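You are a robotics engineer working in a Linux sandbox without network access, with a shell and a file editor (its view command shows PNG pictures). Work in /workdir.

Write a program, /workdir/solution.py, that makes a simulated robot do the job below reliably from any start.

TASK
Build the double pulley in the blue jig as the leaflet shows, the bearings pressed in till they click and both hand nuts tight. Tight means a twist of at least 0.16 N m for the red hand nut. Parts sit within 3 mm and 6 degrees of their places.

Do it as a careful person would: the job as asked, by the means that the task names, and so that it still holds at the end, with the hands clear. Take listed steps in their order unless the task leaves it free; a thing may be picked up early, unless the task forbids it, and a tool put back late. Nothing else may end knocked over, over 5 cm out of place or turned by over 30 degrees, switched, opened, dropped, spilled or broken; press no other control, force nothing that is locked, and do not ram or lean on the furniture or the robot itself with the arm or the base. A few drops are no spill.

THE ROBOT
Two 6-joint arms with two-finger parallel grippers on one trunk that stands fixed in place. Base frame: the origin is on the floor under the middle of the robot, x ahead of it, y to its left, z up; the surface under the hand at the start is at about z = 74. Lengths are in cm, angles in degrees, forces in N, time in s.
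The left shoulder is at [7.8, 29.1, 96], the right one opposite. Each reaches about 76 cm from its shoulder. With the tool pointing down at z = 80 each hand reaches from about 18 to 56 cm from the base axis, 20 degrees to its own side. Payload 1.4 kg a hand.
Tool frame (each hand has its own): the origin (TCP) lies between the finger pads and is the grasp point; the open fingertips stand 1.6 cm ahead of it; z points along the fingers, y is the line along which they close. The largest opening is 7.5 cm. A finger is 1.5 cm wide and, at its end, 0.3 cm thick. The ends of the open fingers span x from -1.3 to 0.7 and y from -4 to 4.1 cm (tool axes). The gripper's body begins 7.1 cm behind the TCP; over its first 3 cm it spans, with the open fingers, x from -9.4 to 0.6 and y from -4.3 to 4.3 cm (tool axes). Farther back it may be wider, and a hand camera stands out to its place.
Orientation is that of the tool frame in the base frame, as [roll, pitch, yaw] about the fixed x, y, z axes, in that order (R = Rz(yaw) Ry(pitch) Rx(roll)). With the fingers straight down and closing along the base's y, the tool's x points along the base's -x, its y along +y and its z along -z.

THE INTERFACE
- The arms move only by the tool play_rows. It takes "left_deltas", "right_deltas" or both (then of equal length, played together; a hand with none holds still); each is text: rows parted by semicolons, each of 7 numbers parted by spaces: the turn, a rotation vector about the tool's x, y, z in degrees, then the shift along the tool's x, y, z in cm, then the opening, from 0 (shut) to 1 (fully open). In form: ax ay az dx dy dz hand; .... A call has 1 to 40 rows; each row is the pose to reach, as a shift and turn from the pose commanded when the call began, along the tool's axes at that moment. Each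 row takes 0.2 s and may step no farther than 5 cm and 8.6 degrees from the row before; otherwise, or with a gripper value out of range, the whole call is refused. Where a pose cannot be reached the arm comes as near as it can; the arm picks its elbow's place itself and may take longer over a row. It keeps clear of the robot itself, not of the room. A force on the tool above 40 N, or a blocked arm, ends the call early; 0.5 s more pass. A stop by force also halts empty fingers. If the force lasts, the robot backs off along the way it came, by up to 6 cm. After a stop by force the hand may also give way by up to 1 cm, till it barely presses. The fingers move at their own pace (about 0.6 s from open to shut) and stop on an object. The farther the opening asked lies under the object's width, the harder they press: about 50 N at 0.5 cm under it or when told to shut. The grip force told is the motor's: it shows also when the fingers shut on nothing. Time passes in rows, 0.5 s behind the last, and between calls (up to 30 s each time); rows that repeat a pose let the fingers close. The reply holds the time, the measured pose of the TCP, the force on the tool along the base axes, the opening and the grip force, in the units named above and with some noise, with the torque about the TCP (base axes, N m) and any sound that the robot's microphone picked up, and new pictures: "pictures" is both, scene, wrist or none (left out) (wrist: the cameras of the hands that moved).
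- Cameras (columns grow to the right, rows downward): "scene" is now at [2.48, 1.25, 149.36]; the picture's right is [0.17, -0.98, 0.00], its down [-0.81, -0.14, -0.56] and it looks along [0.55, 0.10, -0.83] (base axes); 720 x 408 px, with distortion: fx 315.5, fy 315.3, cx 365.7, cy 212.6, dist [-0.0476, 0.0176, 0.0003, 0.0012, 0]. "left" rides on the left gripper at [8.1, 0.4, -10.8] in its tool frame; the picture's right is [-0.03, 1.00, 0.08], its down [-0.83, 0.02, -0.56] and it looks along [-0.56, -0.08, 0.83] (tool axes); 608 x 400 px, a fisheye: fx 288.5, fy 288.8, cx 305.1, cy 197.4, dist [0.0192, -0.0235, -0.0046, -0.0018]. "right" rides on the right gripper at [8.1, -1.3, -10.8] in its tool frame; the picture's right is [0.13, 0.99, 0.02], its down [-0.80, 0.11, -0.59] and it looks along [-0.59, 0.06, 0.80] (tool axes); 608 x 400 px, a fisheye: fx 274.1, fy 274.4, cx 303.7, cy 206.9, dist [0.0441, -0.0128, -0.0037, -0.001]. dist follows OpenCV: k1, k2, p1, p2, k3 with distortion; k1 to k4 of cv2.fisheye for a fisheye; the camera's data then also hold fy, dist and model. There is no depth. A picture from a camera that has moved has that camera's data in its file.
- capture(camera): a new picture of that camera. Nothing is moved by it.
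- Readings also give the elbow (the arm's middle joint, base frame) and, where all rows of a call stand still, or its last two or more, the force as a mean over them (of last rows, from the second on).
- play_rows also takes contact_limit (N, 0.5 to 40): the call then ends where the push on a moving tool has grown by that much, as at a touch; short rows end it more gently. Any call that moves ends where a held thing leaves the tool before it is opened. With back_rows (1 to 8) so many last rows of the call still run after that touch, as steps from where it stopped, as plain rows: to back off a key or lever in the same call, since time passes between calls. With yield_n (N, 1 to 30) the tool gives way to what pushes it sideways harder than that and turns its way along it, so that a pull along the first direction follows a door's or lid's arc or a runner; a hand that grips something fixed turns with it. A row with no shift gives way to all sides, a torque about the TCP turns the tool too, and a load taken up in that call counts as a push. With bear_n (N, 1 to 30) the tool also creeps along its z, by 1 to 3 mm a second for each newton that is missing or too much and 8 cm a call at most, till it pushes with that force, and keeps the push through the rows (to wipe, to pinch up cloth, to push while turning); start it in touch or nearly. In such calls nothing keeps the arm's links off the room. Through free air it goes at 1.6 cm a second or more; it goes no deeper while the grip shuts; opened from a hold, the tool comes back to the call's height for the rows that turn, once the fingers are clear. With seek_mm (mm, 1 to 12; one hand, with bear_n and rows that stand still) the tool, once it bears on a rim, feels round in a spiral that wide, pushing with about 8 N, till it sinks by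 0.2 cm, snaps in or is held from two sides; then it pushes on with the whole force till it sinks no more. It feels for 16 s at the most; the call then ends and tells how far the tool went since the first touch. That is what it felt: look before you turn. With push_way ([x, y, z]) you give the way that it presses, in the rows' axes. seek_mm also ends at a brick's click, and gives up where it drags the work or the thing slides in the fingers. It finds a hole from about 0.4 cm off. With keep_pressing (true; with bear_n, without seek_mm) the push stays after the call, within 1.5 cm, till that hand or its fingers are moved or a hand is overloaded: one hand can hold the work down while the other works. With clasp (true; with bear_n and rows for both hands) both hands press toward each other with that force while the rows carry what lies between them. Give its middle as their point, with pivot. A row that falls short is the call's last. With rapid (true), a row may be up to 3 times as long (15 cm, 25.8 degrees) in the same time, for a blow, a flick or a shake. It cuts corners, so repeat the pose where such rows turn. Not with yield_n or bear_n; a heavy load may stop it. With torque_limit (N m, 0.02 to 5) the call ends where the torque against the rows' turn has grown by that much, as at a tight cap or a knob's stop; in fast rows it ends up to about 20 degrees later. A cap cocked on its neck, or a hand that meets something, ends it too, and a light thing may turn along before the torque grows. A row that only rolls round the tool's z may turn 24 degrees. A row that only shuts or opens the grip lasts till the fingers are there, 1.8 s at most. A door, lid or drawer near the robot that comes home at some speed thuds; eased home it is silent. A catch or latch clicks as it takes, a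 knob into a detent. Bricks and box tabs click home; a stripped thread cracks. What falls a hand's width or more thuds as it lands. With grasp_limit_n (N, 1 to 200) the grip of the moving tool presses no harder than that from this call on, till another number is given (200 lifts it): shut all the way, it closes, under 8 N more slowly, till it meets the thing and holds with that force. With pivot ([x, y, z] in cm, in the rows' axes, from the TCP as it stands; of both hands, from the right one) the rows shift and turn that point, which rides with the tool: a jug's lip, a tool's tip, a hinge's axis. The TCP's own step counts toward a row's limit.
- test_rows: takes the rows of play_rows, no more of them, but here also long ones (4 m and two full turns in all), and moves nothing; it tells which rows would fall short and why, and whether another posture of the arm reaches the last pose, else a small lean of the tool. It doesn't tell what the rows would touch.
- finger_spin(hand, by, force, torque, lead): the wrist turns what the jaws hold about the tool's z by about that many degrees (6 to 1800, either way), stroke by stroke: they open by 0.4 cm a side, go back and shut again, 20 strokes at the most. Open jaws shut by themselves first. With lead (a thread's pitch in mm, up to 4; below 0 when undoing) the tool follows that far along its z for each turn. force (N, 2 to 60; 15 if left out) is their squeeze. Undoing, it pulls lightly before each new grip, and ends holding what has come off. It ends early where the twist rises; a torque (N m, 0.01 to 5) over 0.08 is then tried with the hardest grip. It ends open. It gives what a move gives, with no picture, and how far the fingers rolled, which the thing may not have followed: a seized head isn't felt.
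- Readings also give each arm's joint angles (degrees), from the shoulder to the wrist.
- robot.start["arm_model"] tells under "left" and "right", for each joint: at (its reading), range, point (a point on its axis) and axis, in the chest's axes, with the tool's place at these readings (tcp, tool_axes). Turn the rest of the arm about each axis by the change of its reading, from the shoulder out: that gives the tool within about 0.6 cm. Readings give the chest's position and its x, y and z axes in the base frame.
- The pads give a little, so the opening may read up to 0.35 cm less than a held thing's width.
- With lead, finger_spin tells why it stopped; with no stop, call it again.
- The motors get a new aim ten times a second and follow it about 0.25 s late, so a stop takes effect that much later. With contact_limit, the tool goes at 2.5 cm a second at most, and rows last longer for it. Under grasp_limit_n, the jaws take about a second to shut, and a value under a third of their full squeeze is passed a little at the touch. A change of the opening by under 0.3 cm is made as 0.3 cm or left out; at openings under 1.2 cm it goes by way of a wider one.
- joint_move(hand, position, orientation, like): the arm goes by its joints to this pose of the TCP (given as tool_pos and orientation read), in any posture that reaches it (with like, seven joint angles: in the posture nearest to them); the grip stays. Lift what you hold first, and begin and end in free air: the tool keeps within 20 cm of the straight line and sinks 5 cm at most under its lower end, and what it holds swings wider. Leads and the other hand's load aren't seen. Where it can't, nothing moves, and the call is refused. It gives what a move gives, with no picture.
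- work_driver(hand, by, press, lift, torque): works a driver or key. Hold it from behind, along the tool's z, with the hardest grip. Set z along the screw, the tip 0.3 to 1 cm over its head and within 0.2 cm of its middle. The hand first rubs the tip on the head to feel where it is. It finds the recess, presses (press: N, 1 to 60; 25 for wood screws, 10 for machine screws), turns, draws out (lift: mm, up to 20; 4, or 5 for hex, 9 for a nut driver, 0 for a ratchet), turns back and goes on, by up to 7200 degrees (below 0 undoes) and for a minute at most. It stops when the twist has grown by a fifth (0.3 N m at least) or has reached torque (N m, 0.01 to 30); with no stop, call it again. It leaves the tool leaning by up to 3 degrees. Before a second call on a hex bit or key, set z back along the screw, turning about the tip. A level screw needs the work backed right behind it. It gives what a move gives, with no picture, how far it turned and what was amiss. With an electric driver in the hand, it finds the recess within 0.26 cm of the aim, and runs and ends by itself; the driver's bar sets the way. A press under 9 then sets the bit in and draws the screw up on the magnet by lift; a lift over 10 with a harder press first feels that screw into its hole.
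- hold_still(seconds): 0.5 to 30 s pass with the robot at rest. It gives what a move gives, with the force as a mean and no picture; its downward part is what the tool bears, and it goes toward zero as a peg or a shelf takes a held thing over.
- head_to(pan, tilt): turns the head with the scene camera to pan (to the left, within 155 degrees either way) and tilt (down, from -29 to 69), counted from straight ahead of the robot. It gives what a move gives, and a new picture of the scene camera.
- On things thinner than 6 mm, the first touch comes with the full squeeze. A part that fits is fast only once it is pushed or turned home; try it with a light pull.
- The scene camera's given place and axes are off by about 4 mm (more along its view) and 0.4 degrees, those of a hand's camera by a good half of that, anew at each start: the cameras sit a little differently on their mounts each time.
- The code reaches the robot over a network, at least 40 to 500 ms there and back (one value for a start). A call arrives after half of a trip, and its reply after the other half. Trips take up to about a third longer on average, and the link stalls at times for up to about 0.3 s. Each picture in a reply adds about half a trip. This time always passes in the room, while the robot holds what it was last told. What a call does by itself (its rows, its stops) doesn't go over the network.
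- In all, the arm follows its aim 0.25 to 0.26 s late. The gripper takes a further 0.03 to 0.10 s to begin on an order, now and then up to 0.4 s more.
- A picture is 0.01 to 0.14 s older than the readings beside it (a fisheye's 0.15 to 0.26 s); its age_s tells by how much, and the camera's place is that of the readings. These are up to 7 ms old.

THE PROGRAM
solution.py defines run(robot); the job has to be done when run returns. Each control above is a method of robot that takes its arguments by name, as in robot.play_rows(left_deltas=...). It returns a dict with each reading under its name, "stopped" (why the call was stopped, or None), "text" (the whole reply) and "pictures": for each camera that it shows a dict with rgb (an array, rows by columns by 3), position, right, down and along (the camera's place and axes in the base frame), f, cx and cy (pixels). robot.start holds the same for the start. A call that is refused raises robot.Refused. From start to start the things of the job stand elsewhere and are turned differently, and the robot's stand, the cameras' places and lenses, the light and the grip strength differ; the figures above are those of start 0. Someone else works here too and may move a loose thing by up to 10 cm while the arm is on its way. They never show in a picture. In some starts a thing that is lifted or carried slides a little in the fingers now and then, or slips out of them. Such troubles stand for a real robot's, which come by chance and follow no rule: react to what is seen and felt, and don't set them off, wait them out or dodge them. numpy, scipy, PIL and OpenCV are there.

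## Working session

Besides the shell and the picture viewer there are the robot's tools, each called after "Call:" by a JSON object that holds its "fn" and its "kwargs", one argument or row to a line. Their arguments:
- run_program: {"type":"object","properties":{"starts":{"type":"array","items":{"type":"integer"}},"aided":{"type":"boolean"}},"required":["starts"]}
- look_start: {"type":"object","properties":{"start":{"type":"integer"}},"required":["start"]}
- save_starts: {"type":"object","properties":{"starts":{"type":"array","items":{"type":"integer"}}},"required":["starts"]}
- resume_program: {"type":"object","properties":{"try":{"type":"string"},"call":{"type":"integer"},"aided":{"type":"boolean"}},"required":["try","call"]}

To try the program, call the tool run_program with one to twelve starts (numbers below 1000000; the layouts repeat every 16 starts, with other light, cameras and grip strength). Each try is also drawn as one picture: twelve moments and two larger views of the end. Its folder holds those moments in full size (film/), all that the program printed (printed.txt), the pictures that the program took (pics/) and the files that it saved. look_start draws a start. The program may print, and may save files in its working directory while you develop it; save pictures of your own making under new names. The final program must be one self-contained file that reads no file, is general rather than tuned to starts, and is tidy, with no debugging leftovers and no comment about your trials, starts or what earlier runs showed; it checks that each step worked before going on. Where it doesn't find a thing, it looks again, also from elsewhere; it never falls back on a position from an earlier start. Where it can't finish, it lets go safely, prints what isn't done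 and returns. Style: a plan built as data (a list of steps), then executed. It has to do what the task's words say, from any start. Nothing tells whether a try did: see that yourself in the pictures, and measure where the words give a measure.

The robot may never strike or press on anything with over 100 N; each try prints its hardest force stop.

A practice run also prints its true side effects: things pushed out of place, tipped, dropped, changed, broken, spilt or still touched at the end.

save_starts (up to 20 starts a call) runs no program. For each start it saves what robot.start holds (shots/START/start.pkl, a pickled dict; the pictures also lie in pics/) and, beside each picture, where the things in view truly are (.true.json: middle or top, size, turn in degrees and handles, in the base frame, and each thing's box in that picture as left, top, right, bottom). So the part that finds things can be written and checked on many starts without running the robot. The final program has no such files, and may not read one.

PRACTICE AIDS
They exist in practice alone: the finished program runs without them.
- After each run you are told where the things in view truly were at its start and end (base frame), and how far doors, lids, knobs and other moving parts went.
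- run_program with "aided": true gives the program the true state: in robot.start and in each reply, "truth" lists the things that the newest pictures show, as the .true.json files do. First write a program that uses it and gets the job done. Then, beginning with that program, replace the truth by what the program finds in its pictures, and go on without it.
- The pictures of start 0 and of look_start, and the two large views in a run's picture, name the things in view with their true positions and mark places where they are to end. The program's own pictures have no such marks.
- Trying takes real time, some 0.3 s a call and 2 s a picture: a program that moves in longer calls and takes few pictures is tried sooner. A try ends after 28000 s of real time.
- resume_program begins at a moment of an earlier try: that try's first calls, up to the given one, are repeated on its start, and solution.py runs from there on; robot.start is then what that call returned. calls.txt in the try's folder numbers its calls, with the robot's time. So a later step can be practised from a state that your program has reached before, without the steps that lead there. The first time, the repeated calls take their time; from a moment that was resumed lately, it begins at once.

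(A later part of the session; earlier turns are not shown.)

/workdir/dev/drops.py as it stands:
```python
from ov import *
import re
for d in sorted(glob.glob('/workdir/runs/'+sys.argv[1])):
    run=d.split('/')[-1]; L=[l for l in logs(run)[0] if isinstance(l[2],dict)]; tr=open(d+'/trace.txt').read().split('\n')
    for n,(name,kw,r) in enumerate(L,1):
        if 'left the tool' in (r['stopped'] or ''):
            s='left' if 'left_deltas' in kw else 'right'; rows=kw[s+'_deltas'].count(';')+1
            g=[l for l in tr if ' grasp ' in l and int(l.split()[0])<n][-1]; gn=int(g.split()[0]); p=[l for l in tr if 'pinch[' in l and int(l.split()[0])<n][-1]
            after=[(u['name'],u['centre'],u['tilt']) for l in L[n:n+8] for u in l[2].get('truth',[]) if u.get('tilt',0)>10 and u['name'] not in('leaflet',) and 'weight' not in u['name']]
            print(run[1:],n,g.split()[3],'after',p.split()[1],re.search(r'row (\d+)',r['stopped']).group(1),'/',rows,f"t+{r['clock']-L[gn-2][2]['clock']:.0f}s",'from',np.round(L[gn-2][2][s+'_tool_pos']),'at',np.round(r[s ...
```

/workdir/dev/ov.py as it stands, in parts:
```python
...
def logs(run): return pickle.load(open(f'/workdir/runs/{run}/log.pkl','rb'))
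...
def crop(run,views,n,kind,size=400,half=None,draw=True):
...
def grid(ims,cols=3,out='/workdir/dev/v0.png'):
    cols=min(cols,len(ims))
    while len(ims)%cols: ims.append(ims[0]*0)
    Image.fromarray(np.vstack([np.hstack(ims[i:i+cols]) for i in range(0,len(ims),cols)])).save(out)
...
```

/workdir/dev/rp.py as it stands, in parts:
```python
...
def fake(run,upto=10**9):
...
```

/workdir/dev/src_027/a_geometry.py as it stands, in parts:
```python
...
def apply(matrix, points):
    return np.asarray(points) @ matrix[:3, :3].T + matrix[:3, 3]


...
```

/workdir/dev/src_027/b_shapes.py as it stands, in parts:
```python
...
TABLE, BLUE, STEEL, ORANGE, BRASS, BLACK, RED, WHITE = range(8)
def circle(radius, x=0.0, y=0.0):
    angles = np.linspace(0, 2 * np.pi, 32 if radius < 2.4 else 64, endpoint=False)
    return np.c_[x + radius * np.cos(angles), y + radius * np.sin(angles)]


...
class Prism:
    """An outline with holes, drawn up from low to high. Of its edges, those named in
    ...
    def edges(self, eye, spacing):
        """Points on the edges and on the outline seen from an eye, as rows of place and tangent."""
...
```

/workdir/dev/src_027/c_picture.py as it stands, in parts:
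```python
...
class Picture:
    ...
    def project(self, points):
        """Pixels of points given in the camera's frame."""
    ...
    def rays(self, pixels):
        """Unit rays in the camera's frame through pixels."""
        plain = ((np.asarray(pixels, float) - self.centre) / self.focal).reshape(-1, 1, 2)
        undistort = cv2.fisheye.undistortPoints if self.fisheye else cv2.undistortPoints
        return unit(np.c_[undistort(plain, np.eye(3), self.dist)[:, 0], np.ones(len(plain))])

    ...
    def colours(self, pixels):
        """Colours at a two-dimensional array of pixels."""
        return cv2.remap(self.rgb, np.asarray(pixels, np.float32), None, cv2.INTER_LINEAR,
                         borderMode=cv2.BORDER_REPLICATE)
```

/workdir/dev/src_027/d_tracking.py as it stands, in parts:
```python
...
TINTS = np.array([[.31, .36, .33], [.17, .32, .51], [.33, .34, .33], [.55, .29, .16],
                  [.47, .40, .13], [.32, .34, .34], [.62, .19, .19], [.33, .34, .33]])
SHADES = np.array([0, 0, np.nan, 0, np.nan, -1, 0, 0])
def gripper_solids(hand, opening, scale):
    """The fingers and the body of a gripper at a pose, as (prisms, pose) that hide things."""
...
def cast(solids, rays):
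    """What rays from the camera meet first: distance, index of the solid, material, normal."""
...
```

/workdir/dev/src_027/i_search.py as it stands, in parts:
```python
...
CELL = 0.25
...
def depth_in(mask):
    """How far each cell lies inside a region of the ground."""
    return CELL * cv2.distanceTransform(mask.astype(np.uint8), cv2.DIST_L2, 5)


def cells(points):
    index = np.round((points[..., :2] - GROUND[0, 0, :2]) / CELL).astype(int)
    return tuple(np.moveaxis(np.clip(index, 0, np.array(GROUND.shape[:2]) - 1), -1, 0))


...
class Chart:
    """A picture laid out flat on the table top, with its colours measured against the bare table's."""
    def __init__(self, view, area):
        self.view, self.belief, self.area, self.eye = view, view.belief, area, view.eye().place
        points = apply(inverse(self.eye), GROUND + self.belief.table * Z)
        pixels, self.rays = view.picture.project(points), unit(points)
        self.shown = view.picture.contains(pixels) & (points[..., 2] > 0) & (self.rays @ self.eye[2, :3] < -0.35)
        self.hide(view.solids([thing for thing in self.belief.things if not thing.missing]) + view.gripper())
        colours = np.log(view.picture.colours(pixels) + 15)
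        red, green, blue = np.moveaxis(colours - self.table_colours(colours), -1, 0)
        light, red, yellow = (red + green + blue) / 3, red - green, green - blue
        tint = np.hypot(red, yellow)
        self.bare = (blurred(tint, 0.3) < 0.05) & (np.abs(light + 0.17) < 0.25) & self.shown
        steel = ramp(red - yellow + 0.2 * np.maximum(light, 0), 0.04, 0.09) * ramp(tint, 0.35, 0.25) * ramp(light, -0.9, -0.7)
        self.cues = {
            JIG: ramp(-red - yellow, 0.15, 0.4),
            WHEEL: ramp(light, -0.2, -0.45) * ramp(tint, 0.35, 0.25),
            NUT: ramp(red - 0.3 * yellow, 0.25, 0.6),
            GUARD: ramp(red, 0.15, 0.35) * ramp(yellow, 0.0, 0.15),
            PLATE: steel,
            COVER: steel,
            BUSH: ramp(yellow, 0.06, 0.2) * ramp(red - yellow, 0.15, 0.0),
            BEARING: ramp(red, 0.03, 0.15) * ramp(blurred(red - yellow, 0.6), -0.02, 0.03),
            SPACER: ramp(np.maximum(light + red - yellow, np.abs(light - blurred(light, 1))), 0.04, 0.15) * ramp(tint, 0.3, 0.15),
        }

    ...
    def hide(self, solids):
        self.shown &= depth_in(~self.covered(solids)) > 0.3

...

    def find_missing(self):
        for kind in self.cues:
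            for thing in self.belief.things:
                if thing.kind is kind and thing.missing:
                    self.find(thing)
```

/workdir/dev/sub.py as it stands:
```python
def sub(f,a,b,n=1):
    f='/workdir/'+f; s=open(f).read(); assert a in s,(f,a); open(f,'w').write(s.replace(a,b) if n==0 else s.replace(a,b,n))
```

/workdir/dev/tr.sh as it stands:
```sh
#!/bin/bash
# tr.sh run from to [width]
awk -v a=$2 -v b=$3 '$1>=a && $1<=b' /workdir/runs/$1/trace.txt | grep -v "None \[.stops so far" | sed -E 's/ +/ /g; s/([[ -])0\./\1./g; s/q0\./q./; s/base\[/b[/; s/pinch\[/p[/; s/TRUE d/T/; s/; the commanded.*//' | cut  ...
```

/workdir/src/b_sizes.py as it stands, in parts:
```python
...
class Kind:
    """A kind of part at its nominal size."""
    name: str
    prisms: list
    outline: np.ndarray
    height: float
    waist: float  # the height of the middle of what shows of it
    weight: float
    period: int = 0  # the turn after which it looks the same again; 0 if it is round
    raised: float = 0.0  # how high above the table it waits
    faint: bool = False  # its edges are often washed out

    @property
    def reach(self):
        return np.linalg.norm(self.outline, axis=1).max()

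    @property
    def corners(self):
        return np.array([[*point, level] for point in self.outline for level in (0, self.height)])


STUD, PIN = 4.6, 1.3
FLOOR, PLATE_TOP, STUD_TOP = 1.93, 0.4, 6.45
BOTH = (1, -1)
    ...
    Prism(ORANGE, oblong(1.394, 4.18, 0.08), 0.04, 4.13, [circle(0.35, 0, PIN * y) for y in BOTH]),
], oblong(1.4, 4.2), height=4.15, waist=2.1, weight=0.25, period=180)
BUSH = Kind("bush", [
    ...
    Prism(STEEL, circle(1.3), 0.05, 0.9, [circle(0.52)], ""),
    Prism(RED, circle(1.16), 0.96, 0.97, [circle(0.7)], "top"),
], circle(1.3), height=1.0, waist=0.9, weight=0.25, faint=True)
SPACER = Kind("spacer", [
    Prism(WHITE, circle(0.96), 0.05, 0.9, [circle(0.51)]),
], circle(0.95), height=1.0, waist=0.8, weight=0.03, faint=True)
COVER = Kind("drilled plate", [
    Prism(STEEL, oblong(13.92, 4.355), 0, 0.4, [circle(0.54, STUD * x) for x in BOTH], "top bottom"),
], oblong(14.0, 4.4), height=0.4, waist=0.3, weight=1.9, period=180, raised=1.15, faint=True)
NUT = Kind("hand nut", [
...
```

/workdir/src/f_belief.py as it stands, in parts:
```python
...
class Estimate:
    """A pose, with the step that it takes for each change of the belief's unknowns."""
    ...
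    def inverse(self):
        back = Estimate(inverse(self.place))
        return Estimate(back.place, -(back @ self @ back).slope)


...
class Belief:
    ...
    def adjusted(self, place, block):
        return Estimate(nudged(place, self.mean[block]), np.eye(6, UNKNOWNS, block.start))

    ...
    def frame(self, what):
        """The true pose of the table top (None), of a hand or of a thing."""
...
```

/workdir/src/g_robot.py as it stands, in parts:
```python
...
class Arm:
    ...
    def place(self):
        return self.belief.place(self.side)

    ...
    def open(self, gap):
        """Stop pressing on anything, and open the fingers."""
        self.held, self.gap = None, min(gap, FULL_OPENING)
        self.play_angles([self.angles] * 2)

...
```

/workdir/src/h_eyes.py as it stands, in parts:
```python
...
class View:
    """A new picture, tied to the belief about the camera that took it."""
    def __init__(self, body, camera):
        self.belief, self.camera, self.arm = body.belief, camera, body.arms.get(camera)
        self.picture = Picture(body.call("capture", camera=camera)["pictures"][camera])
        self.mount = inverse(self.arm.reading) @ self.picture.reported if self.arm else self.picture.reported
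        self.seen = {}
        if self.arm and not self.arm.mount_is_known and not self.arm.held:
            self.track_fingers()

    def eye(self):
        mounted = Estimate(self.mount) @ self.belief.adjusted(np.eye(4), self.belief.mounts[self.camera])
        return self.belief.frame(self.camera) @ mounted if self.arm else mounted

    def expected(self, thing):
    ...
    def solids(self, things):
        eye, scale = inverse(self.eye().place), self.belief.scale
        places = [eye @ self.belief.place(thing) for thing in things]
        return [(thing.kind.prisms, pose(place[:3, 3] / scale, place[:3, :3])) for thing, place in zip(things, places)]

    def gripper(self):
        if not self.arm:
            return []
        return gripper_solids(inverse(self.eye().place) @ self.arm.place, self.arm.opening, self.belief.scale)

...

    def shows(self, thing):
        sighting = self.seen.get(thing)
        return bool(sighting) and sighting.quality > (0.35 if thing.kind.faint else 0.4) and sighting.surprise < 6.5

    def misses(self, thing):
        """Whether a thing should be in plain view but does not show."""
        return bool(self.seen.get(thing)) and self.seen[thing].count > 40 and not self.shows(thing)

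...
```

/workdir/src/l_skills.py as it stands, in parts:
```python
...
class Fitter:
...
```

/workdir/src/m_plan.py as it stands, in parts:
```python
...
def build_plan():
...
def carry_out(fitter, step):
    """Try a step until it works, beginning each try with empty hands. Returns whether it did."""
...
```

View /workdir/dev/v0.png

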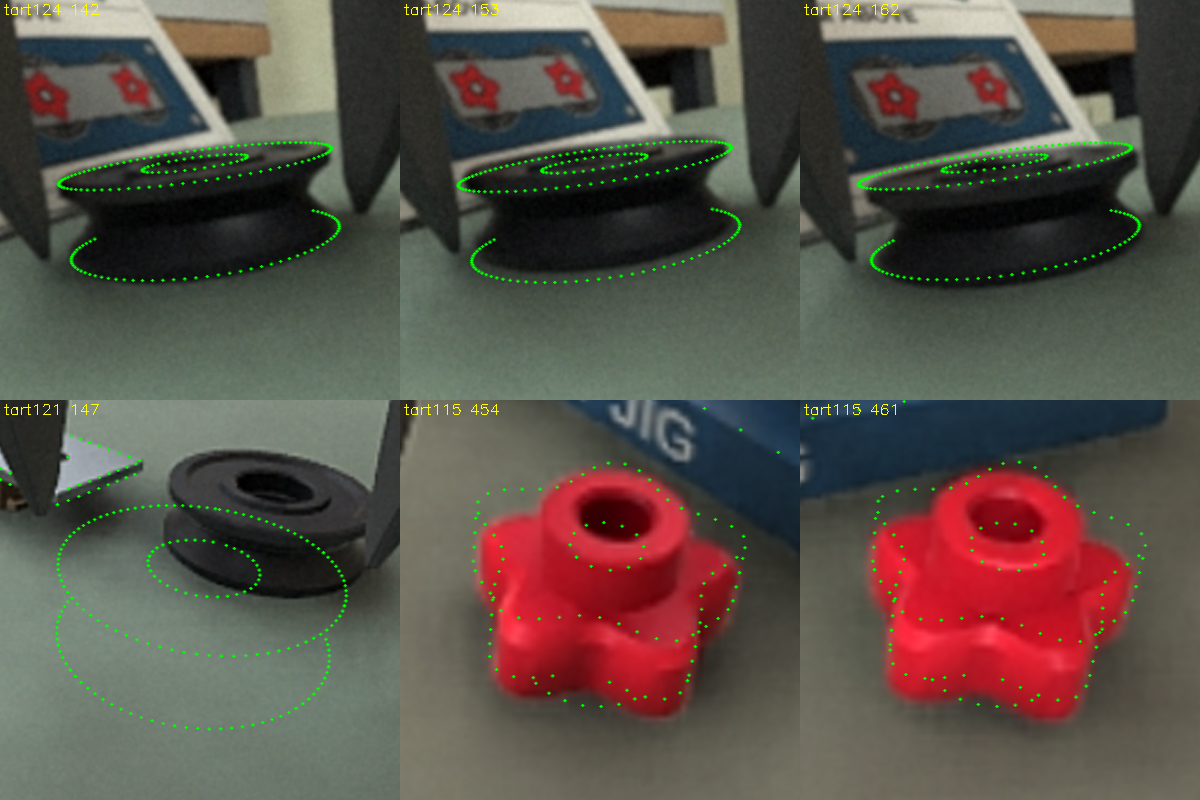

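```bash
cd /workdir && dev/tr.sh 031_start115 443 462 130; echo; dev/tr.sh 031_start115 312 322 130; echo; dev/tr.sh 031_start116 268 310 130; echo;  dev/tr.sh 031_start120 244 268 130; echo;  dev/tr.sh 031_start120 368 392 130; echo; dev/tr.sh 031_start127 333 346 130; echo; dev/tr.sh 031_start127 400 412 130
```

```text
443 >> play_rows stopped in row 12 (left hand): the held thing left the tool
443 SETBACK the left arm was stopped: stopped in row 12 (left hand): the held thing left the tool
450 found hand8 [42.74 -13.63 74.72]
450 take hand8 right cost .2 pitch 20 roll 0 at [42.40 -13.91] q [ 23 33 111 15 -6 -18] to [52.35 -12.86] [ 18 51 58 63 -19 -74]
452 take r hand8 q.55/3.2/137 b[-5.78 9.34 -1.96] y-51.1 t0.1 p[-.52 .43 12.55] op5.96 F-1 T[-.6 .5 .1] t180
454 close_in r hand8 q.31/4.0/197 NO b[-5.77 9.34 -1.96] y-51.1 t0.1 p[-.02 -.13 4.14] op5.96 F-1 T[-.6 .5 .1] t180
454 SETBACK the hand nut does not show between the fingers
457 found hand8 [42.80 -13.63 74.71]
457 take hand8 right cost .6 pitch 20 roll 0 at [42.43 -13.40] q [ 26 36 106 26 17 54] to [51.92 -12.56] [20 43 73 42 1 -1]
459 take r hand8 q.53/4.9/137 b[-5.23 9.35 -1.96] y-50.6 t0.1 p[.07 -.90 12.60] op5.96 F-0 T[-.6 1.0 .1] t180
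461 close_in r hand8 q.32/4.4/199 NO b[-5.24 9.35 -1.96] y-50.6 t0.1 p[-.20 .16 4.27] op5.96 F-1 T[-.6 1.0 .1] t180
461 SETBACK the hand nut does not show between the fingers

314 confirm r bear6 q.68/2.5/60 b[-4.54 .03 2.63] y-119.7 t2.5 p[.38 -.23 7.91] op2.80 F1 T[-.4 .7 .1] t0
314 STEP put the first spacer on cpu 75 scale .984
314 take spac12 right cost .8 pitch 25 roll 0 at [37.77 .89] q [ 44 38 106 10 0 -1] to [52.65 -3.72] [ 27 79 0 108 -24 -113]
316 take r spac12 q.82/1.6/80 b[9.35 14.34 -1.95] y-93.0 t0.1 p[-.08 -.06 12.15] op3.50 F0 T[-.4 .9 .1] t0
318 close_in r spac12 q.05/1.1/109 NO b[9.34 14.34 -1.95] y-92.9 t0.1 p[-.09 .07 2.43] op3.50 F-1 T[-5.6 7.0 .2] t0 !bear11:0.31/2
318 SETBACK the spacer does not show between the fingers
319 take spac7 right cost .8 pitch 25 roll 0 at [34.86 -19.36] q [ 20 18 141 -5 1 1] to [52.38 -3.85] [ 26 67 36 71 -25 -81]
321 take r spac7 q.82/1.5/79 b[-11.44 17.23 -1.94] y-88.1 t0.1 p[.05 .20 12.42] op3.50 F1 T[-.4 .8 .1] t0 !spac12:0.01/0
321 found spac12 [43.35 -4.86 74.75]

268 push 8 False
270 look r bear11 q.69/0.9/83 b[-4.66 .04 3.26] y-119.4 t10.9 p[.55 .08 1.96] op2.79 F0 T[.4 .3 .6] t10
272 look r bear11 q.70/0.4/80 b[-4.66 .04 3.26] y-119.3 t10.9 p[.26 .04 2.25] op2.79 F-1 T[.4 .3 .6] t10
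274 look r bear11 q.69/0.8/69 b[-4.66 .04 3.26] y-119.3 t10.7 p[.38 .04 2.03] op1.39 F0 T[.4 .3 .6] t10
276 look r bear11 q.72/0.7/73 b[-4.66 .04 3.27] y-119.3 t10.8 p[.35 .10 2.25] op1.39 F-0 T[.4 .3 .6] t10
278 look r bear11 q.68/0.8/72 b[-4.66 .04 3.26] y-119.3 t10.7 p[.53 .05 1.99] op1.39 F1 T[.4 .3 .6] t10
289 push 40 False
290 SETBACK the bearing did not click
291 sweep 0 (7.400546821147332, 'right', 10, -120)
293 look r bear11 q.79/1.7/61 b[-4.68 .06 3.30] y-119.2 t10.2 p[.28 .19 7.14] op2.79 F0 T[.3 .3 .7] t10
295 look r bear11 q.69/2.5/77 b[-4.68 .07 3.28] y-119.2 t9.5 p[.36 .05 2.13] op2.79 F-1 T[.3 .3 .7] t10
297 look r bear11 q.65/2.3/59 b[-4.68 .06 3.29] y-119.2 t9.0 p[.35 .04 1.80] op1.39 F2 T[.3 .3 .7] t10 !dril3:0.35/3
300 push 8 False
302 look r bear11 q.69/1.5/78 b[-4.68 .06 3.25] y-119.1 t8.6 p[.39 .19 1.87] op2.79 F-0 T[.3 .3 .6] t9
304 look r bear11 q.72/0.8/76 b[-4.68 .06 3.24] y-119.1 t8.5 p[.41 .19 2.26] op2.79 F-1 T[.3 .3 .6] t9
306 look r bear11 q.67/2.8/62 b[-4.68 .06 3.20] y-119.1 t7.7 p[.46 .09 1.78] op1.39 F0 T[.3 .4 .6] t9

245 look l bear6 q.71/2.6/73 b[4.53 -.03 2.62] y-100.7 t4.9 p[.32 -.10 2.00] op2.85 F0 T[-.1 -.3 -.4] t0
247 look l bear6 q.71/1.6/72 b[4.53 -.02 2.63] y-100.8 t4.6 p[.44 .06 2.28] op2.85 F1 T[-.1 -.3 -.4] t0
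249 look l bear6 q.68/2.4/62 b[4.53 -.03 2.61] y-100.6 t5.1 p[.52 .02 2.00] op1.45 F2 T[-.2 -.2 -.4] t0
251 look l bear6 q.72/1.2/61 b[4.53 -.04 2.62] y-100.6 t5.2 p[.36 .04 2.21] op1.45 F1 T[-.2 -.2 -.4] t0
253 look l bear6 q.69/1.1/58 b[4.53 -.04 2.62] y-100.6 t5.4 p[.34 -.10 1.97] op1.45 F-0 T[-.2 -.2 -.4] t0
255 look l bear6 q.72/1.2/63 b[4.53 -.04 2.64] y-100.6 t5.1 p[.34 -.02 2.21] op1.45 F-0 T[-.2 -.2 -.4] t0
257 look l bear6 q.69/1.7/58 b[4.53 -.04 2.60] y-100.5 t5.4 p[.40 .02 1.97] op1.45 F-0 T[-.2 -.2 -.4] t0
259 look l bear6 q.73/1.4/57 b[4.52 -.03 2.62] y-100.5 t5.4 p[.22 -.14 2.01] op1.45 F-1 T[-.2 -.2 -.4] t0
261 look l bear6 q.72/1.7/58 b[4.52 -.04 2.60] y-100.4 t5.6 p[.40 -.14 1.96] op1.45 F1 T[-.2 -.2 -.4] t0
263 look l bear6 q.75/1.4/65 b[4.52 -.05 2.62] y-100.4 t5.3 p[.44 .08 2.42] op1.45 F-0 T[-.2 -.2 -.4] t0
265 look l bear6 q.69/1.5/62 b[4.52 -.05 2.58] y-100.4 t5.6 p[.45 .06 2.01] op1.45 F3 T[-.2 -.3 -.5] t0
265 SETBACK the fingertips do not get on the bearing
266 sweep 0 (6.934564375291211, 'left', 25, -48)
268 look l bear6 q.80/3.1/58 b[4.61 -.05 2.75] y-100.3 t4.5 p[.37 -.49 7.66] op2.85 F0 T[-.2 -.1 -.3] t0

368 take r dril3 q.68/2.7/99 b[-23.29 -9.87 -.76] y-4.8 t0.3 p[-.31 -.59 11.68] op5.67 F-0 T[-.2 -.2 -.3] t0 !jig0:0.36/3 !stud1:0
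370 close_in r dril3 q.49/1.4/194 b[-23.29 -9.90 -.76] y-4.6 t0.3 p[-.08 .08 1.86] op5.67 F0 T[-.2 -.2 -.3] t0 !hand8:0.38/2 !jig0
372 close_in r dril3 q.50/1.6/189 b[-23.28 -9.88 -.76] y-3.9 t0.3 p[-.15 -.09 .69] op5.67 F0 T[-.2 -.2 -.3] t0 !hand8:0.39/4 !jig0
374 grasp r dril3 q.55/0.9/169 b[-23.28 -9.93 -.77] y-4.6 t0.2 p[-.12 .03 .66] op3.98 F0 T[-.1 -.2 -.3] t0 !hand8:0.37/3
376 take r dril3 q.59/2.3/169 b[-23.35 -9.85 2.45] y-5.2 t0.6 p[-.17 .01 .71] op3.98 F-2 T[-.1 -.2 -.3] t0 !whee10:0.37/2 !jig0:0.
379 fit r dril3 q.72/2.4/169 b[-.39 -.11 10.20] y0.1 t0.4 p[-.16 .03 .66] op3.98 F-2 T[-.2 -.1 -.2] t0
381 enter r dril3 q.66/1.9/169 b[-.07 .05 7.01] y0.0 t0.3 p[-.15 .01 .70] op3.98 F-1 T[-.1 -.1 -.3] t0
383 enter r dril3 q.66/1.6/153 b[-.08 .04 5.18] y-.3 t0.0 p[-.21 -.00 .70] op3.98 F-2 T[-.1 -.2 -.3] t0
385 slide_do r dril3 q.71/1.6/156 b[.10 -.06 5.10] y0.3 t0.4 p[-.20 .01 .72] op3.98 F-1 T[-.2 -.1 -.4] t1
385 rub
387 slide_do r dril3 q.65/1.2/158 b[.03 -.05 5.06] y0.0 t0.5 p[-.24 .01 .70] op3.98 F0 T[-.2 -.2 -.4] t1
387 rub
389 slide_do r dril3 q.66/1.7/154 b[.10 -.02 5.05] y-.1 t0.6 p[-.24 .02 .67] op3.98 F4 T[-.1 -.1 -.3] t1
389 SETBACK the drilled plate sticks on its way down
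392 set_down r dril3 q.88/0.8/170 b[-38.97 4.03 10.54] y-85.4 t0.6 p[-.24 .03 .67] op3.98 F-1 T[-.1 -.3 -.3] t1 !guar2:0.37/2

333 fit l spac7 q.52/4.4/84 b[4.86 -.14 10.07] y-121.5 t2.9 p[.02 -.08 1.07] op1.63 F0 T[.3 .6 .4] t1 !dril3:0.34/2
335 enter l spac7 q.56/3.0/79 b[4.53 .30 6.91] y-122.4 t2.6 p[-.00 -.07 1.05] op1.63 F-0 T[.1 .5 .2] t3 !dril3:0.28/1
337 enter l spac7 q.59/1.7/85 b[4.64 .16 6.92] y-121.5 t7.7 p[.02 -.12 .99] op1.63 F-0 T[.2 .5 .2] t5 !dril3:0.30/2
339 enter l spac7 q.63/2.4/83 b[4.74 .05 5.62] y-120.7 t0.5 p[-.04 -.11 1.05] op1.63 F2 T[-.0 .6 .2] t12 !jig0:0.40/2 !stud1:0.40/
341 slide_do l spac7 q.60/1.2/86 b[4.69 .02 5.59] y-120.5 t0.1 p[-.04 -.12 1.07] op1.63 F10 T[.1 .5 .2] t13 !stud1:0.37/2 !dril3:0
341 rub
343 slide_do l spac7 q.63/2.6/61 b[4.65 -.04 5.50] y-120.4 t1.6 p[-.11 -.15 1.06] op1.63 F9 T[.1 .4 .2] t12 !jig0:0.38/2 !stud1:0.
343 rub
345 slide_do l spac7 q.65/1.3/91 b[4.67 .03 5.47] y-119.1 t4.4 p[-.02 -.09 1.01] op1.63 F10 T[.1 .5 .3] t11 !dril3:0.30/1
345 SETBACK the spacer sticks on its way down

401 take r dril3 q.55/1.4/105 b[-32.57 -13.21 -.83] y36.2 t0.3 p[-.03 -.87 11.46] op5.70 F1 T[.3 .5 .2] t0
403 close_in r dril3 q.58/1.0/191 b[-32.59 -13.22 -.83] y36.3 t0.3 p[-.23 -.25 1.65] op5.70 F-2 T[.3 .5 .2] t0
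405 close_in r dril3 q.51/3.6/188 b[-32.61 -13.21 -.83] y36.4 t0.3 p[-.16 .10 .89] op5.70 F-3 T[.3 .4 .2] t0
407 close_in r dril3 q.30/2.7/189 NO b[-32.61 -13.21 -.83] y36.4 t0.3 p[-.11 .05 .93] op5.70 F2 T[.3 .4 .2] t0
407 SETBACK the drilled plate does not show between the fingers
410 found dril3 [63.58 -16.06 74.96]
410 take dril3 right cost 18.5 pitch 50 roll 0 at [62.93 -15.54] q [22 67 59 24 43 53] to [47.88 13.76] [ 54 85 -75 206 38 144]
412 take r dril3 q.58/1.5/123 b[-32.65 -13.20 -.80] y36.1 t0.3 p[.31 -.13 11.59] op7.01 F0 T[.3 .4 .3] t0
```

```bash
cd /workdir && dev/tr.sh 031_start120 366 367 150; dev/tr.sh 031_start120 398 432 110;  python3 - <<'E'
import sys; sys.path.insert(0,'dev')
from ov import *
ims=[]
for run,k,ns in (('031_start120','drilled',(381,389)),('031_start127','drilled',(407,))):
    v=logs(run)[1]
    ims+=[crop(run,v,n,k,half=170) for n in ns]
grid(ims)
E
cd dev; python3 drops.py '0[23]*' | tail -30
```

```text
398 set_down r dril3 q.77/1.0/89 b[-39.30 3.38 -2.02] y-86.4 t0.3 p[-.22 -1.28 12.63] op5.67 F0 T[.0 -.2 -.3] 
398 take dril3 right cost 13.6 pitch 15 roll 0 at [46.17 -31.04] q [ 0 42 100 25 1 1] to [41.81 -16.18] [ 21 4
400 take r dril3 q.86/2.0/155 b[-39.29 3.55 -2.02] y-86.6 t0.3 p[.19 -.03 12.43] op5.67 F-0 T[-.1 -.2 -.3] t0
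402 close_in r dril3 q.68/3.3/205 b[-39.29 3.67 -2.02] y-86.7 t0.3 p[.02 .11 2.00] op5.67 F-1 T[-.2 -.2 -.3] t
404 close_in r dril3 q.68/1.9/204 b[-39.27 3.69 -2.02] y-86.8 t0.3 p[-.25 -.07 .91] op5.67 F1 T[-.2 -.2 -.3] t
406 close_in r dril3 q.65/1.2/204 b[-39.26 3.70 -2.02] y-86.8 t0.3 p[-.25 -.08 .90] op5.67 F1 T[-.2 -.2 -.3] t
408 close_in r dril3 q.66/0.9/204 b[-39.26 3.69 -2.02] y-86.8 t0.3 p[-.28 -.15 .88] op5.67 F2 T[-.2 -.2 -.3] t
410 close_in r dril3 q.68/0.7/204 b[-39.24 3.69 -2.02] y-86.8 t0.3 p[-.25 -.08 .90] op5.67 F0 T[-.2 -.2 -.3] t
412 close_in r dril3 q.67/0.8/204 b[-39.23 3.70 -2.02] y-86.8 t0.3 p[-.24 -.07 .90] op5.67 F0 T[-.2 -.2 -.3] t
414 close_in r dril3 q.66/0.9/204 b[-39.26 3.71 -2.02] y-86.8 t0.3 p[-.22 -.07 .91] op5.67 F0 T[-.2 -.2 -.3] t
416 grasp r dril3 q.65/0.9/186 b[-39.32 3.66 -2.02] y-87.0 t0.3 p[-.19 .03 .90] op3.98 F0 T[-.2 -.3 -.3] t0 !j
418 take r dril3 q.54/1.2/185 b[-39.30 3.62 1.12] y-86.9 t0.2 p[-.17 .03 .87] op3.98 F-1 T[-.2 -.2 -.3] t0
421 set_down r dril3 q.72/1.8/185 b[-23.71 9.79 10.36] y-116.5 t1.0 p[-.16 .05 .85] op3.98 F-2 T[-.2 -.3 -.3] 
423 set_down r dril3 q.55/1.0/184 b[-23.31 10.21 -.83] y-116.7 t0.2 p[-.16 .05 .83] op3.98 F-0 T[-.2 -.2 -.3] 
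427 set_down r dril3 q.54/2.4/159 b[-23.48 9.89 -1.96] y-116.2 t0.3 p[-.16 -.03 12.40] op5.67 F0 T[-.1 -.3 -.3
427 take dril3 left cost 3.5 pitch 30 roll 0 at [40.95 -15.76] q [-55 64 59 26 -12 -25] to [51.83 4.53] [ -33 
431 take l dril3 q.50/2.4/119 b[-23.43 9.93 -1.96] y-116.7 t0.3 p[.40 .18 12.73] op5.70 F-0 T[-.2 -.2 -.3] t0Traceback (most recent call last):
  File "/workdir/dev/drops.py", line 4, in <module>
    run=d.split('/')[-1]; L=[l for l in logs(run)[0] if isinstance(l[2],dict)]; tr=open(d+'/trace.txt').read().split('\n')
                                                                   ~^^^
KeyError: 2
```

View /workdir/dev/v0.png

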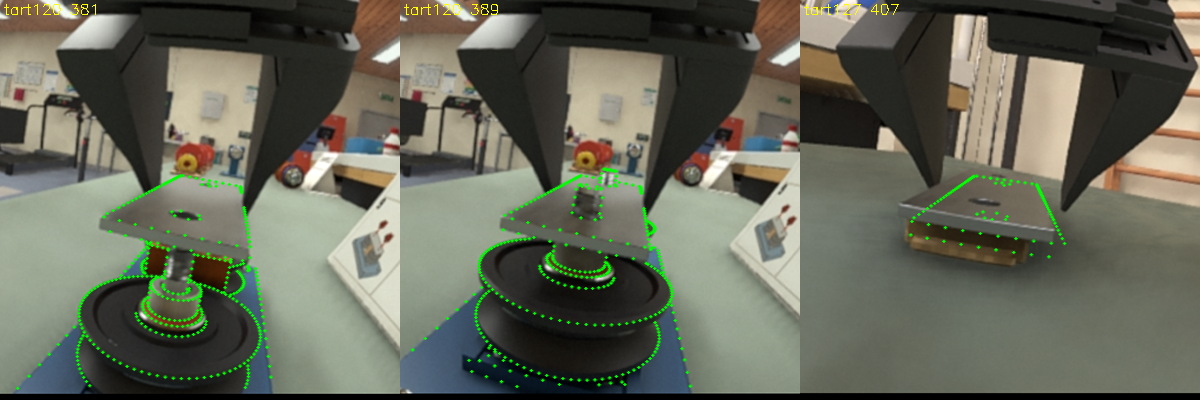

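```bash
cd /workdir/dev; cat drops.py; ls ../runs | cut -c1-3 | uniq -c | tail -14; for g in 024 025 026 027 028 029 030 031; do python3 drops.py "$g*" 2>&1 | tail -8 | cut -c1-220; done
```

```text
from ov import *
import re
for d in sorted(glob.glob('/workdir/runs/'+sys.argv[1])):
    run=d.split('/')[-1]; L=[l for l in logs(run)[0] if isinstance(l[2],dict)]; tr=open(d+'/trace.txt').read().split('\n')
    for n,(name,kw,r) in enumerate(L,1):
        if 'left the tool' in (r['stopped'] or ''):
            s='left' if 'left_deltas' in kw else 'right'; rows=kw[s+'_deltas'].count(';')+1
            g=[l for l in tr if ' grasp ' in l and int(l.split()[0])<n][-1]; gn=int(g.split()[0]); p=[l for l in tr if 'pinch[' in l and int(l.split()[0])<n][-1]
            after=[(u['name'],u['centre'],u['tilt']) for l in L[n:n+8] for u in l[2].get('truth',[]) if u.get('tilt',0)>10 and u['name'] not in('leaflet',) and 'weight' not in u['name']]
            print(run[1:],n,g.split()[3],'after',p.split()[1],re.search(r'row (\d+)',r['stopped']).group(1),'/',rows,f"t+{r['clock']-L[gn-2][2]['clock']:.0f}s",'from',np.round(L[gn-2][2][s+'_tool_pos']),'at',np.round(r[s+'_tool_pos']),after[:1])
      1 018
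      1 019
      1 020
      1 021
      1 022
      1 023
     12 024
      2 025
      8 026
      8 027
      1 028
      8 029
      4 030
      9 031
Traceback (most recent call last):
  File "/workdir/dev/drops.py", line 4, in <module>
    run=d.split('/')[-1]; L=[l for l in logs(run)[0] if isinstance(l[2],dict)]; tr=open(d+'/trace.txt').read().split('\n')
                                                                   ~^^^
KeyError: 2
26_start1 420 dril3 after take 14 / 15 t+11s from [41.00 -17.00 75.00] at [53.00 4.00 87.00] []
26_start2 95 stud1 after grasp 8 / 9 t+3s from [44.00 32.00 78.00] at [45.00 32.00 82.00] []
27_start19 339 dril3 after enter 9 / 13 t+21s from [64.00 -33.00 78.00] at [52.00 -8.00 84.00] [('drilled side plate', [56.9, -11.8, 80.2], 24)]
Traceback (most recent call last):
  File "/workdir/dev/drops.py", line 4, in <module>
    run=d.split('/')[-1]; L=[l for l in logs(run)[0] if isinstance(l[2],dict)]; tr=open(d+'/trace.txt').read().split('\n')
                                        ~~~~^^^^^
  File "/workdir/dev/ov.py", line 9, in logs
    def logs(run): return pickle.load(open(f'/workdir/runs/{run}/log.pkl','rb'))
                                      ~~~~^^^^^^^^^^^^^^^^^^^^^^^^^^^^^^^^^^^^^
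FileNotFoundError: [Errno 2] No such file or directory: '/workdir/runs/028_start11/log.pkl'
29_start10 73 stud1 after set_down 11 / 15 t+102s from [68.00 -2.00 78.00] at [60.00 -63.00 82.00] []
29_start10 288 whee5 after take 8 / 13 t+6s from [61.00 21.00 75.00] at [61.00 21.00 84.00] []
29_start13 121 bush4 after take 5 / 16 t+10s from [36.00 26.00 76.00] at [42.00 23.00 90.00] []
29_start13 420 dril3 after set_down 13 / 14 t+16s from [63.00 -8.00 76.00] at [40.00 8.00 78.00] []
29_start2 1376 hand13 after tighten 33 / 39 t+2320s from [23.00 54.00 98.00] at [51.00 -1.00 83.00] []
29_start2 1406 hand13 after tighten 33 / 39 t+2396s from [23.00 54.00 98.00] at [51.00 -1.00 83.00] []
29_start2 1451 hand13 after tighten 36 / 39 t+2511s from [23.00 54.00 98.00] at [51.00 -1.00 83.00] []
29_start2 1466 hand13 after tighten 32 / 39 t+2546s from [23.00 54.00 98.00] at [51.00 -1.00 83.00] []
31_start115 443 hand8 after set_down 12 / 15 t+16s from [46.00 23.00 77.00] at [39.00 -7.00 79.00] [('red hand nut', [43.8, -14.1, 75.8], 180)]
```

```bash
cd /workdir && cp -r src dev/src_031 && cat dev/sub.py dev/build.sh dev/p_cover.py dev/rp.py; cat dev/dry.py | head -40
```

```text
def sub(f,a,b,n=1):
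    f='/workdir/'+f; s=open(f).read(); assert a in s,(f,a); open(f,'w').write(s.replace(a,b) if n==0 else s.replace(a,b,n))
#!/bin/bash
# build.sh [final]
cd /workdir; cat src/[a-z]_*.py > solution.py; [ "$1" = final ] || cat dev/trace.py >> solution.py; [ -f "$1" ] && cat $1 >> solution.py; python -m py_compile solution.py && wc -l solution.py


def _there_and_back(f):
    arm=f.fetch(COVER,0)
    cost,landing=Planner(f.workplace).leave(arm,[f.landing(COVER,0)],lift=7); T('leave cost',cost)
    arm.travel(landing@inverse(arm.load)); f.watch_load(arm)
def build_plan(): return [Step('survey',Fitter.survey),Step('cover',_there_and_back)]
"""Replay: current src against logged replies. Captures are taken in order; other calls jump to the reply before the next capture."""
from load import load; g=load(); globals().update(g)
import ov,pickle,glob,sys
class End(BaseException): pass
def fake(run,upto=10**9):
    log,_,st=ov.logs(run); L=[l for l in log if isinstance(l[2],dict)]
    class F:
        class Refused(Exception): pass
        start=st; n=0
        def __getattr__(s,name):
            def f(**kw):
                k=next((i for i in range(F.n,len(L)) if L[i][0]=='capture'),None)
                if k is None or k>=upto: raise End()
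                if name!='capture':
                    F.n=k; return {**L[k-1][2],'stopped':None}
                if L[k][1]!=kw: raise End()
                F.n=k+1; return {**L[k][2],'pictures':{kw['camera']:{**L[k][2]['pictures'][kw['camera']],'rgb':ov.load(run,k+1)['rgb']}}}
            return f
    return F()
def runs(pat): return [d.split('/')[-1] for d in sorted(glob.glob('/workdir/runs/'+pat))]
from sv import *
for s in [int(a) for a in sys.argv[1:]] or STARTS:
    r=logof(s)[2][2]; t0=time.time()
    class R:
        start=r; Refused=KeyError
        def capture(camera): return r
    f=Fitter(R); w=f.workplace; b=f.belief; v=View(f.body,'scene'); w.chart_table(Chart(v,BEFORE_ROBOT)); w.rest=b.relative(w.parts[2],None).place; out=[]
    def show(c,tag=''):
        A=b.place(c.thing)@c.hold; out.append(f"{tag}{c.thing.kind.name[:2]}{c.side[0].upper()}{np.degrees(np.arcsin(-A[2,0])):.0f}:{c.cost:.0f}"+(f'>{c.goal[0,3]:.0f},{c.goal[1,3]:.0f}' if tag else ''))
        b.put(c.thing,None,Estimate(inverse(b.place(None))@c.goal))
    for t in w.loose():
        if t.missing or t.kind is PLATE: continue
        now,later=Planner(w),Planner(w,True); p=b.place(t)
        if later.carry(t,p,p).cost>now.carry(t,p,p).cost+12: show(now.relay(t,f.seat(t.kind,0),later),'G')
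    for st in build_plan():
        if st.action is not Fitter.fit: continue
        kind,stud=st.arguments
        for i in range(3):
            ts=[t for t in w.loose(kind) if not t.missing]
            if not ts: out.append('MISS'+kind.name[:2]); break
            P=Planner(w); seat=f.seat(kind,stud,SEATS[kind].height+SEATS[kind].short); d=min((P.carry(t,b.place(t),seat) for t in ts),key=lambda c:c.cost); rl=P.relay(d.thing,seat,P)
            if d.cost<=rl.cost: show(d); b.hand_over(d.thing,f.base); f.fitted[kind,stud]=d.thing; break
            show(rl,'*')
    P=Planner(w); print(s,f'{time.time()-t0:.0f}s',*out,'|',*[f'{x[0]:.0f}{x[1][0]}{x[2]}' for stud in BOTH for sp in (144,72) for x in [P.sweep(f.seat(NUT,stud),GRIPS[NUT][0],sp)]])
```

```bash
cd /workdir/dev && cat > /tmp/e1.py <<'E'
from sub import sub
# --- kinds
sub('src/b_sizes.py','''    faint: bool = False  # its edges are often washed out
''','''    faint: bool = False  # its edges are often washed out
    reversible: bool = False  # it is the same upside down
''')
sub('src/b_sizes.py','''    @property
    def corners(self):
        return np.array([[*point, level] for point in self.outline for level in (0, self.height)])
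''','''    @property
    def middle(self):
        return self.height / 2 * Z

    @property
    def rims(self):
        """Points on its outer edges."""
        rims = [[*point, level] for prism in self.prisms for level in (prism.low, prism.high)
                for point in (prism.starts + prism.ends)[:len(prism.loops[0]):1 + int(3 / prism.radius)] / 2]
        return np.array(rims)
''')
sub('src/b_sizes.py',"weight=0.25, period=180)","weight=0.25, period=180, reversible=True)")
sub('src/b_sizes.py',"weight=0.25, faint=True)","weight=0.25, faint=True, reversible=True)")
sub('src/b_sizes.py',"weight=0.03, faint=True)","weight=0.03, faint=True, reversible=True)")
sub('src/b_sizes.py',"raised=1.15, faint=True)","raised=1.15, faint=True, reversible=True)")
sub('src/b_sizes.py','''    Prism(RED, circle(1.16), 0.96, 0.97, [circle(0.7)], "top"),
''','''    Prism(RED, circle(1.16), 0.96, 0.97, [circle(0.7)], "top"),
    Prism(RED, circle(1.16), 0.03, 0.04, [circle(0.7)], "bottom"),
''')
# --- views
sub('src/h_eyes.py','''        self.seen = {}
''','''        self.seen, self.kept = {}, None
''')
sub('src/h_eyes.py','''    def eye(self):
        mounted = Estimate(self.mount) @ self.belief.adjusted(np.eye(4), self.belief.mounts[self.camera])
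        return self.belief.frame(self.camera) @ mounted if self.arm else mounted
''','''    def mounted(self):
        return Estimate(self.mount) @ self.belief.adjusted(np.eye(4), self.belief.mounts[self.camera])

    def eye(self):
        if self.kept:
            return self.belief.frame(None) @ self.kept
        return self.belief.frame(self.camera) @ self.mounted() if self.arm else self.mounted()

    def keep(self):
        """Tie the picture to the table, so that it stays good when the arm moves on."""
        self.kept = Estimate(inverse(self.belief.place(None)) @ self.eye().place)
''')
sub('src/h_eyes.py',"gripper_solids(inverse(self.eye().place) @ self.arm.place, self.arm.opening","gripper_solids(inverse(self.mounted().place), self.arm.opening")
sub('src/h_eyes.py','''    def shows(self, thing):
        sighting = self.seen.get(thing)
        return bool(sighting) and sighting.quality > (0.35 if thing.kind.faint else 0.4) and sighting.surprise < 6.5
''','''    def shows(self, thing, surprise=6.5):
        sighting = self.seen.get(thing)
        return bool(sighting) and sighting.quality > (0.35 if thing.kind.faint else 0.4) and sighting.surprise < surprise
''')
sub('src/h_eyes.py',"self.seen[thing].count > 40 and not self.shows(thing)","self.seen[thing].count > 40 and not self.shows(thing, surprise=9)")
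E
python3 /tmp/e1.py 2>&1 || (cp /tmp/e1.py ./e1.py && python3 e1.py; rm e1.py); cat load.py; grep -n corners ../src/*.py
```

```text
Traceback (most recent call last):
  File "/tmp/e1.py", line 1, in <module>
    from sub import sub
ModuleNotFoundError: No module named 'sub'
import os; os.environ["OMP_NUM_THREADS"]=os.environ["OPENBLAS_NUM_THREADS"]="1"
import glob,sys,pickle,json
sys.path.insert(0,'/workdir/dev')
def load(pat='[a-z]'):
    g={'__name__':'__main__'}
    for f in sorted(glob.glob(f'/workdir/src/{pat}_*.py')): exec(compile(open(f).read(),f,'exec'),g)
    g['np'].set_printoptions(precision=2,suppress=True,linewidth=190)
    return g
../src/g_robot.py:189:        points = np.vstack([FINGERTIPS, apply(self.load, self.held.kind.corners)]) if self.held else FINGERTIPS
```

```bash
cd /workdir/dev && export PYTHONPATH=/workdir/dev && python3 - <<'E'
from sub import sub
sub('src/b_sizes.py',"[:len(prism.loops[0]):1 + int","[1:len(prism.loops[0]):1 + int")
sub('src/g_robot.py',"kind.corners","kind.rims")
sub('src/i_search.py','''        self.hide(view.solids([thing for thing in self.belief.things if not thing.missing]) + view.gripper())
''','''        self.hide(view.gripper())
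        known = view.solids([thing for thing in self.belief.things if not thing.missing])
        distance, _, material, _ = cast(known, self.rays.reshape(-1, 3))
        self.distance = np.minimum(distance.reshape(self.shown.shape), np.linalg.norm(points, axis=-1))
        self.backdrop = np.where(self.shown, material.reshape(self.shown.shape), -1)
        self.hide(known)
''')
sub('src/i_search.py','''    def find_missing(self):''','''    def likeness(self, kind):
        """How far each cell shows a kind's colours, be it before the jig or the pulley; NaN where there is no telling."""
        own = [prism.material for prism in kind.prisms]
        alike = (np.linalg.norm(TINTS[:, None] - TINTS[own], axis=-1) < 0.15) & ((SHADES[:, None] < 0) == (SHADES[own] < 0))
        telling = np.isin(self.backdrop, [TABLE, *np.flatnonzero(~alike.any(axis=1))])
        return np.where(depth_in(telling) > 0.3, self.cues[kind], np.nan)

    def find_missing(self):''')
E
cat > cue.py <<'E'
"""cue.py run kind:call ... : likeness maps of a placed thing, as if it were unknown"""
from rp import *
from PIL import Image
def grab(run,wants):
    out=[]; F=fake(run,max(n for _,n in wants)+1); old=View.follow
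    def follow(v,t,*a,**k):
        old(v,t,*a,**k)
        for w,n in wants:
            if n==type(F).n:
                t.missing=True; c=Chart(v,FIT.workplace.area); t.missing=False; out.append(show(c,t.kind,apply(v.belief.place(t),t.kind.middle)))
    View.follow=follow
    try:
        global FIT; FIT=Fitter(F)
        for s in build_plan(): carry_out(FIT,s)
    except End: pass
    View.follow=old; return out
def show(c,kind,p,size=200):
    v=c.view; e=c.eye[:3,3]; g0=e+(p-e)*(e[2]-c.belief.table)/(e[2]-p[2]); i,j=cells(g0); h=int((3.5+1.6*kind.reach)/CELL*np.linalg.norm(g0-e)/np.linalg.norm(p-e))
    rgb=v.picture.colours(v.picture.project(c.rays)); L=c.likeness(kind); m=np.where(np.isnan(L)[...,None],[0,0,120],255*np.nan_to_num(L)[...,None])
    M=np.array([[size/2/h,0,size/2-size/2/h*j],[0,size/2/h,size/2-size/2/h*i]])
    return np.vstack([cv2.warpAffine(np.uint8(x),M,(size,size))[::-1,::-1] for x in (rgb,m)])
if __name__=='__main__':
    ims=[]
    for run in sys.argv[1:]:
        tr=[l.split() for l in open(f'/workdir/runs/{run}/trace.txt')]
        w={l[3][:4]:int(l[0]) for l in tr if len(l)>3 and l[1]=='confirm' and not (l[3][:4]=='bear' and 'op2.' in ' '.join(l))}
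        ims+=grab(run,[(k,n) for k,n in w.items() if k not in('guar','hand')])
    ov.grid(ims,6)
E
time python3 cue.py 031_start118 031_start119
```

```text
Traceback (most recent call last):
  File "/workdir/dev/cue.py", line 2, in <module>
    from rp import *
  File "/workdir/dev/rp.py", line 2, in <module>
    from load import load; g=load(); globals().update(g)
                             ~~~~^^
  File "/workdir/dev/load.py", line 6, in load
    for f in sorted(glob.glob(f'/workdir/src/{pat}_*.py')): exec(compile(open(f).read(),f,'exec'),g)
                                                            ~~~~^^^^^^^^^^^^^^^^^^^^^^^^^^^^^^^^^^^^
  File "/workdir/src/a_geometry.py", line 6, in <module>
    import cv2
ModuleNotFoundError: No module named 'cv2'

real	0m0.059s
user	0m0.038s
sys	0m0.018s
```

View /workdir/dev/v0.png

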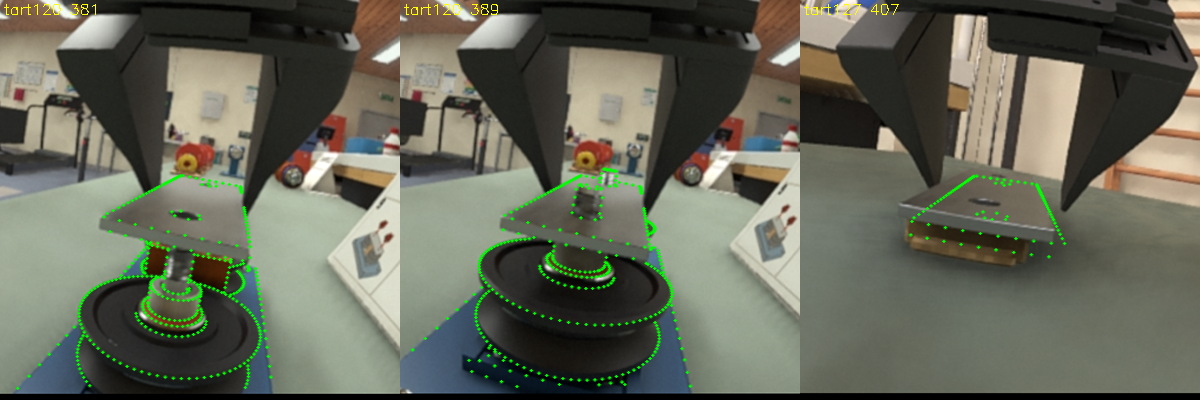

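```bash
cd /workdir/dev && grep -c "def likeness" ../src/i_search.py && grep -c "def keep" ../src/h_eyes.py && grep -n "rims" ../src/*.py | cut -c1-150 && time python3 cue.py 031_start118 031_start119
```

```text
1
1
../src/b_sizes.py:24:    def rims(self):
../src/b_sizes.py:26:        rims = [[*point, level] for prism in self.prisms for level in (prism.low, prism.high)
../src/b_sizes.py:28:        return np.array(rims)
../src/g_robot.py:189:        points = np.vstack([FINGERTIPS, apply(self.load, self.held.kind.rims)]) if self.held else FINGERTIPS
To press the first bearing in till it clicks: the bearing did not click.
To press the first bearing in till it clicks: the fingertips do not get on the bearing.
To press the first bearing in till it clicks: the bearing did not click.
To press the first bearing in till it clicks: the fingertips do not get on the bearing.
To press the first bearing in till it clicks: the fingertips do not get on the bearing.
To press the first bearing in till it clicks: the fingertips do not get on the bearing.
real	2m30.158s
user	2m28.094s
sys	0m0.558s
```

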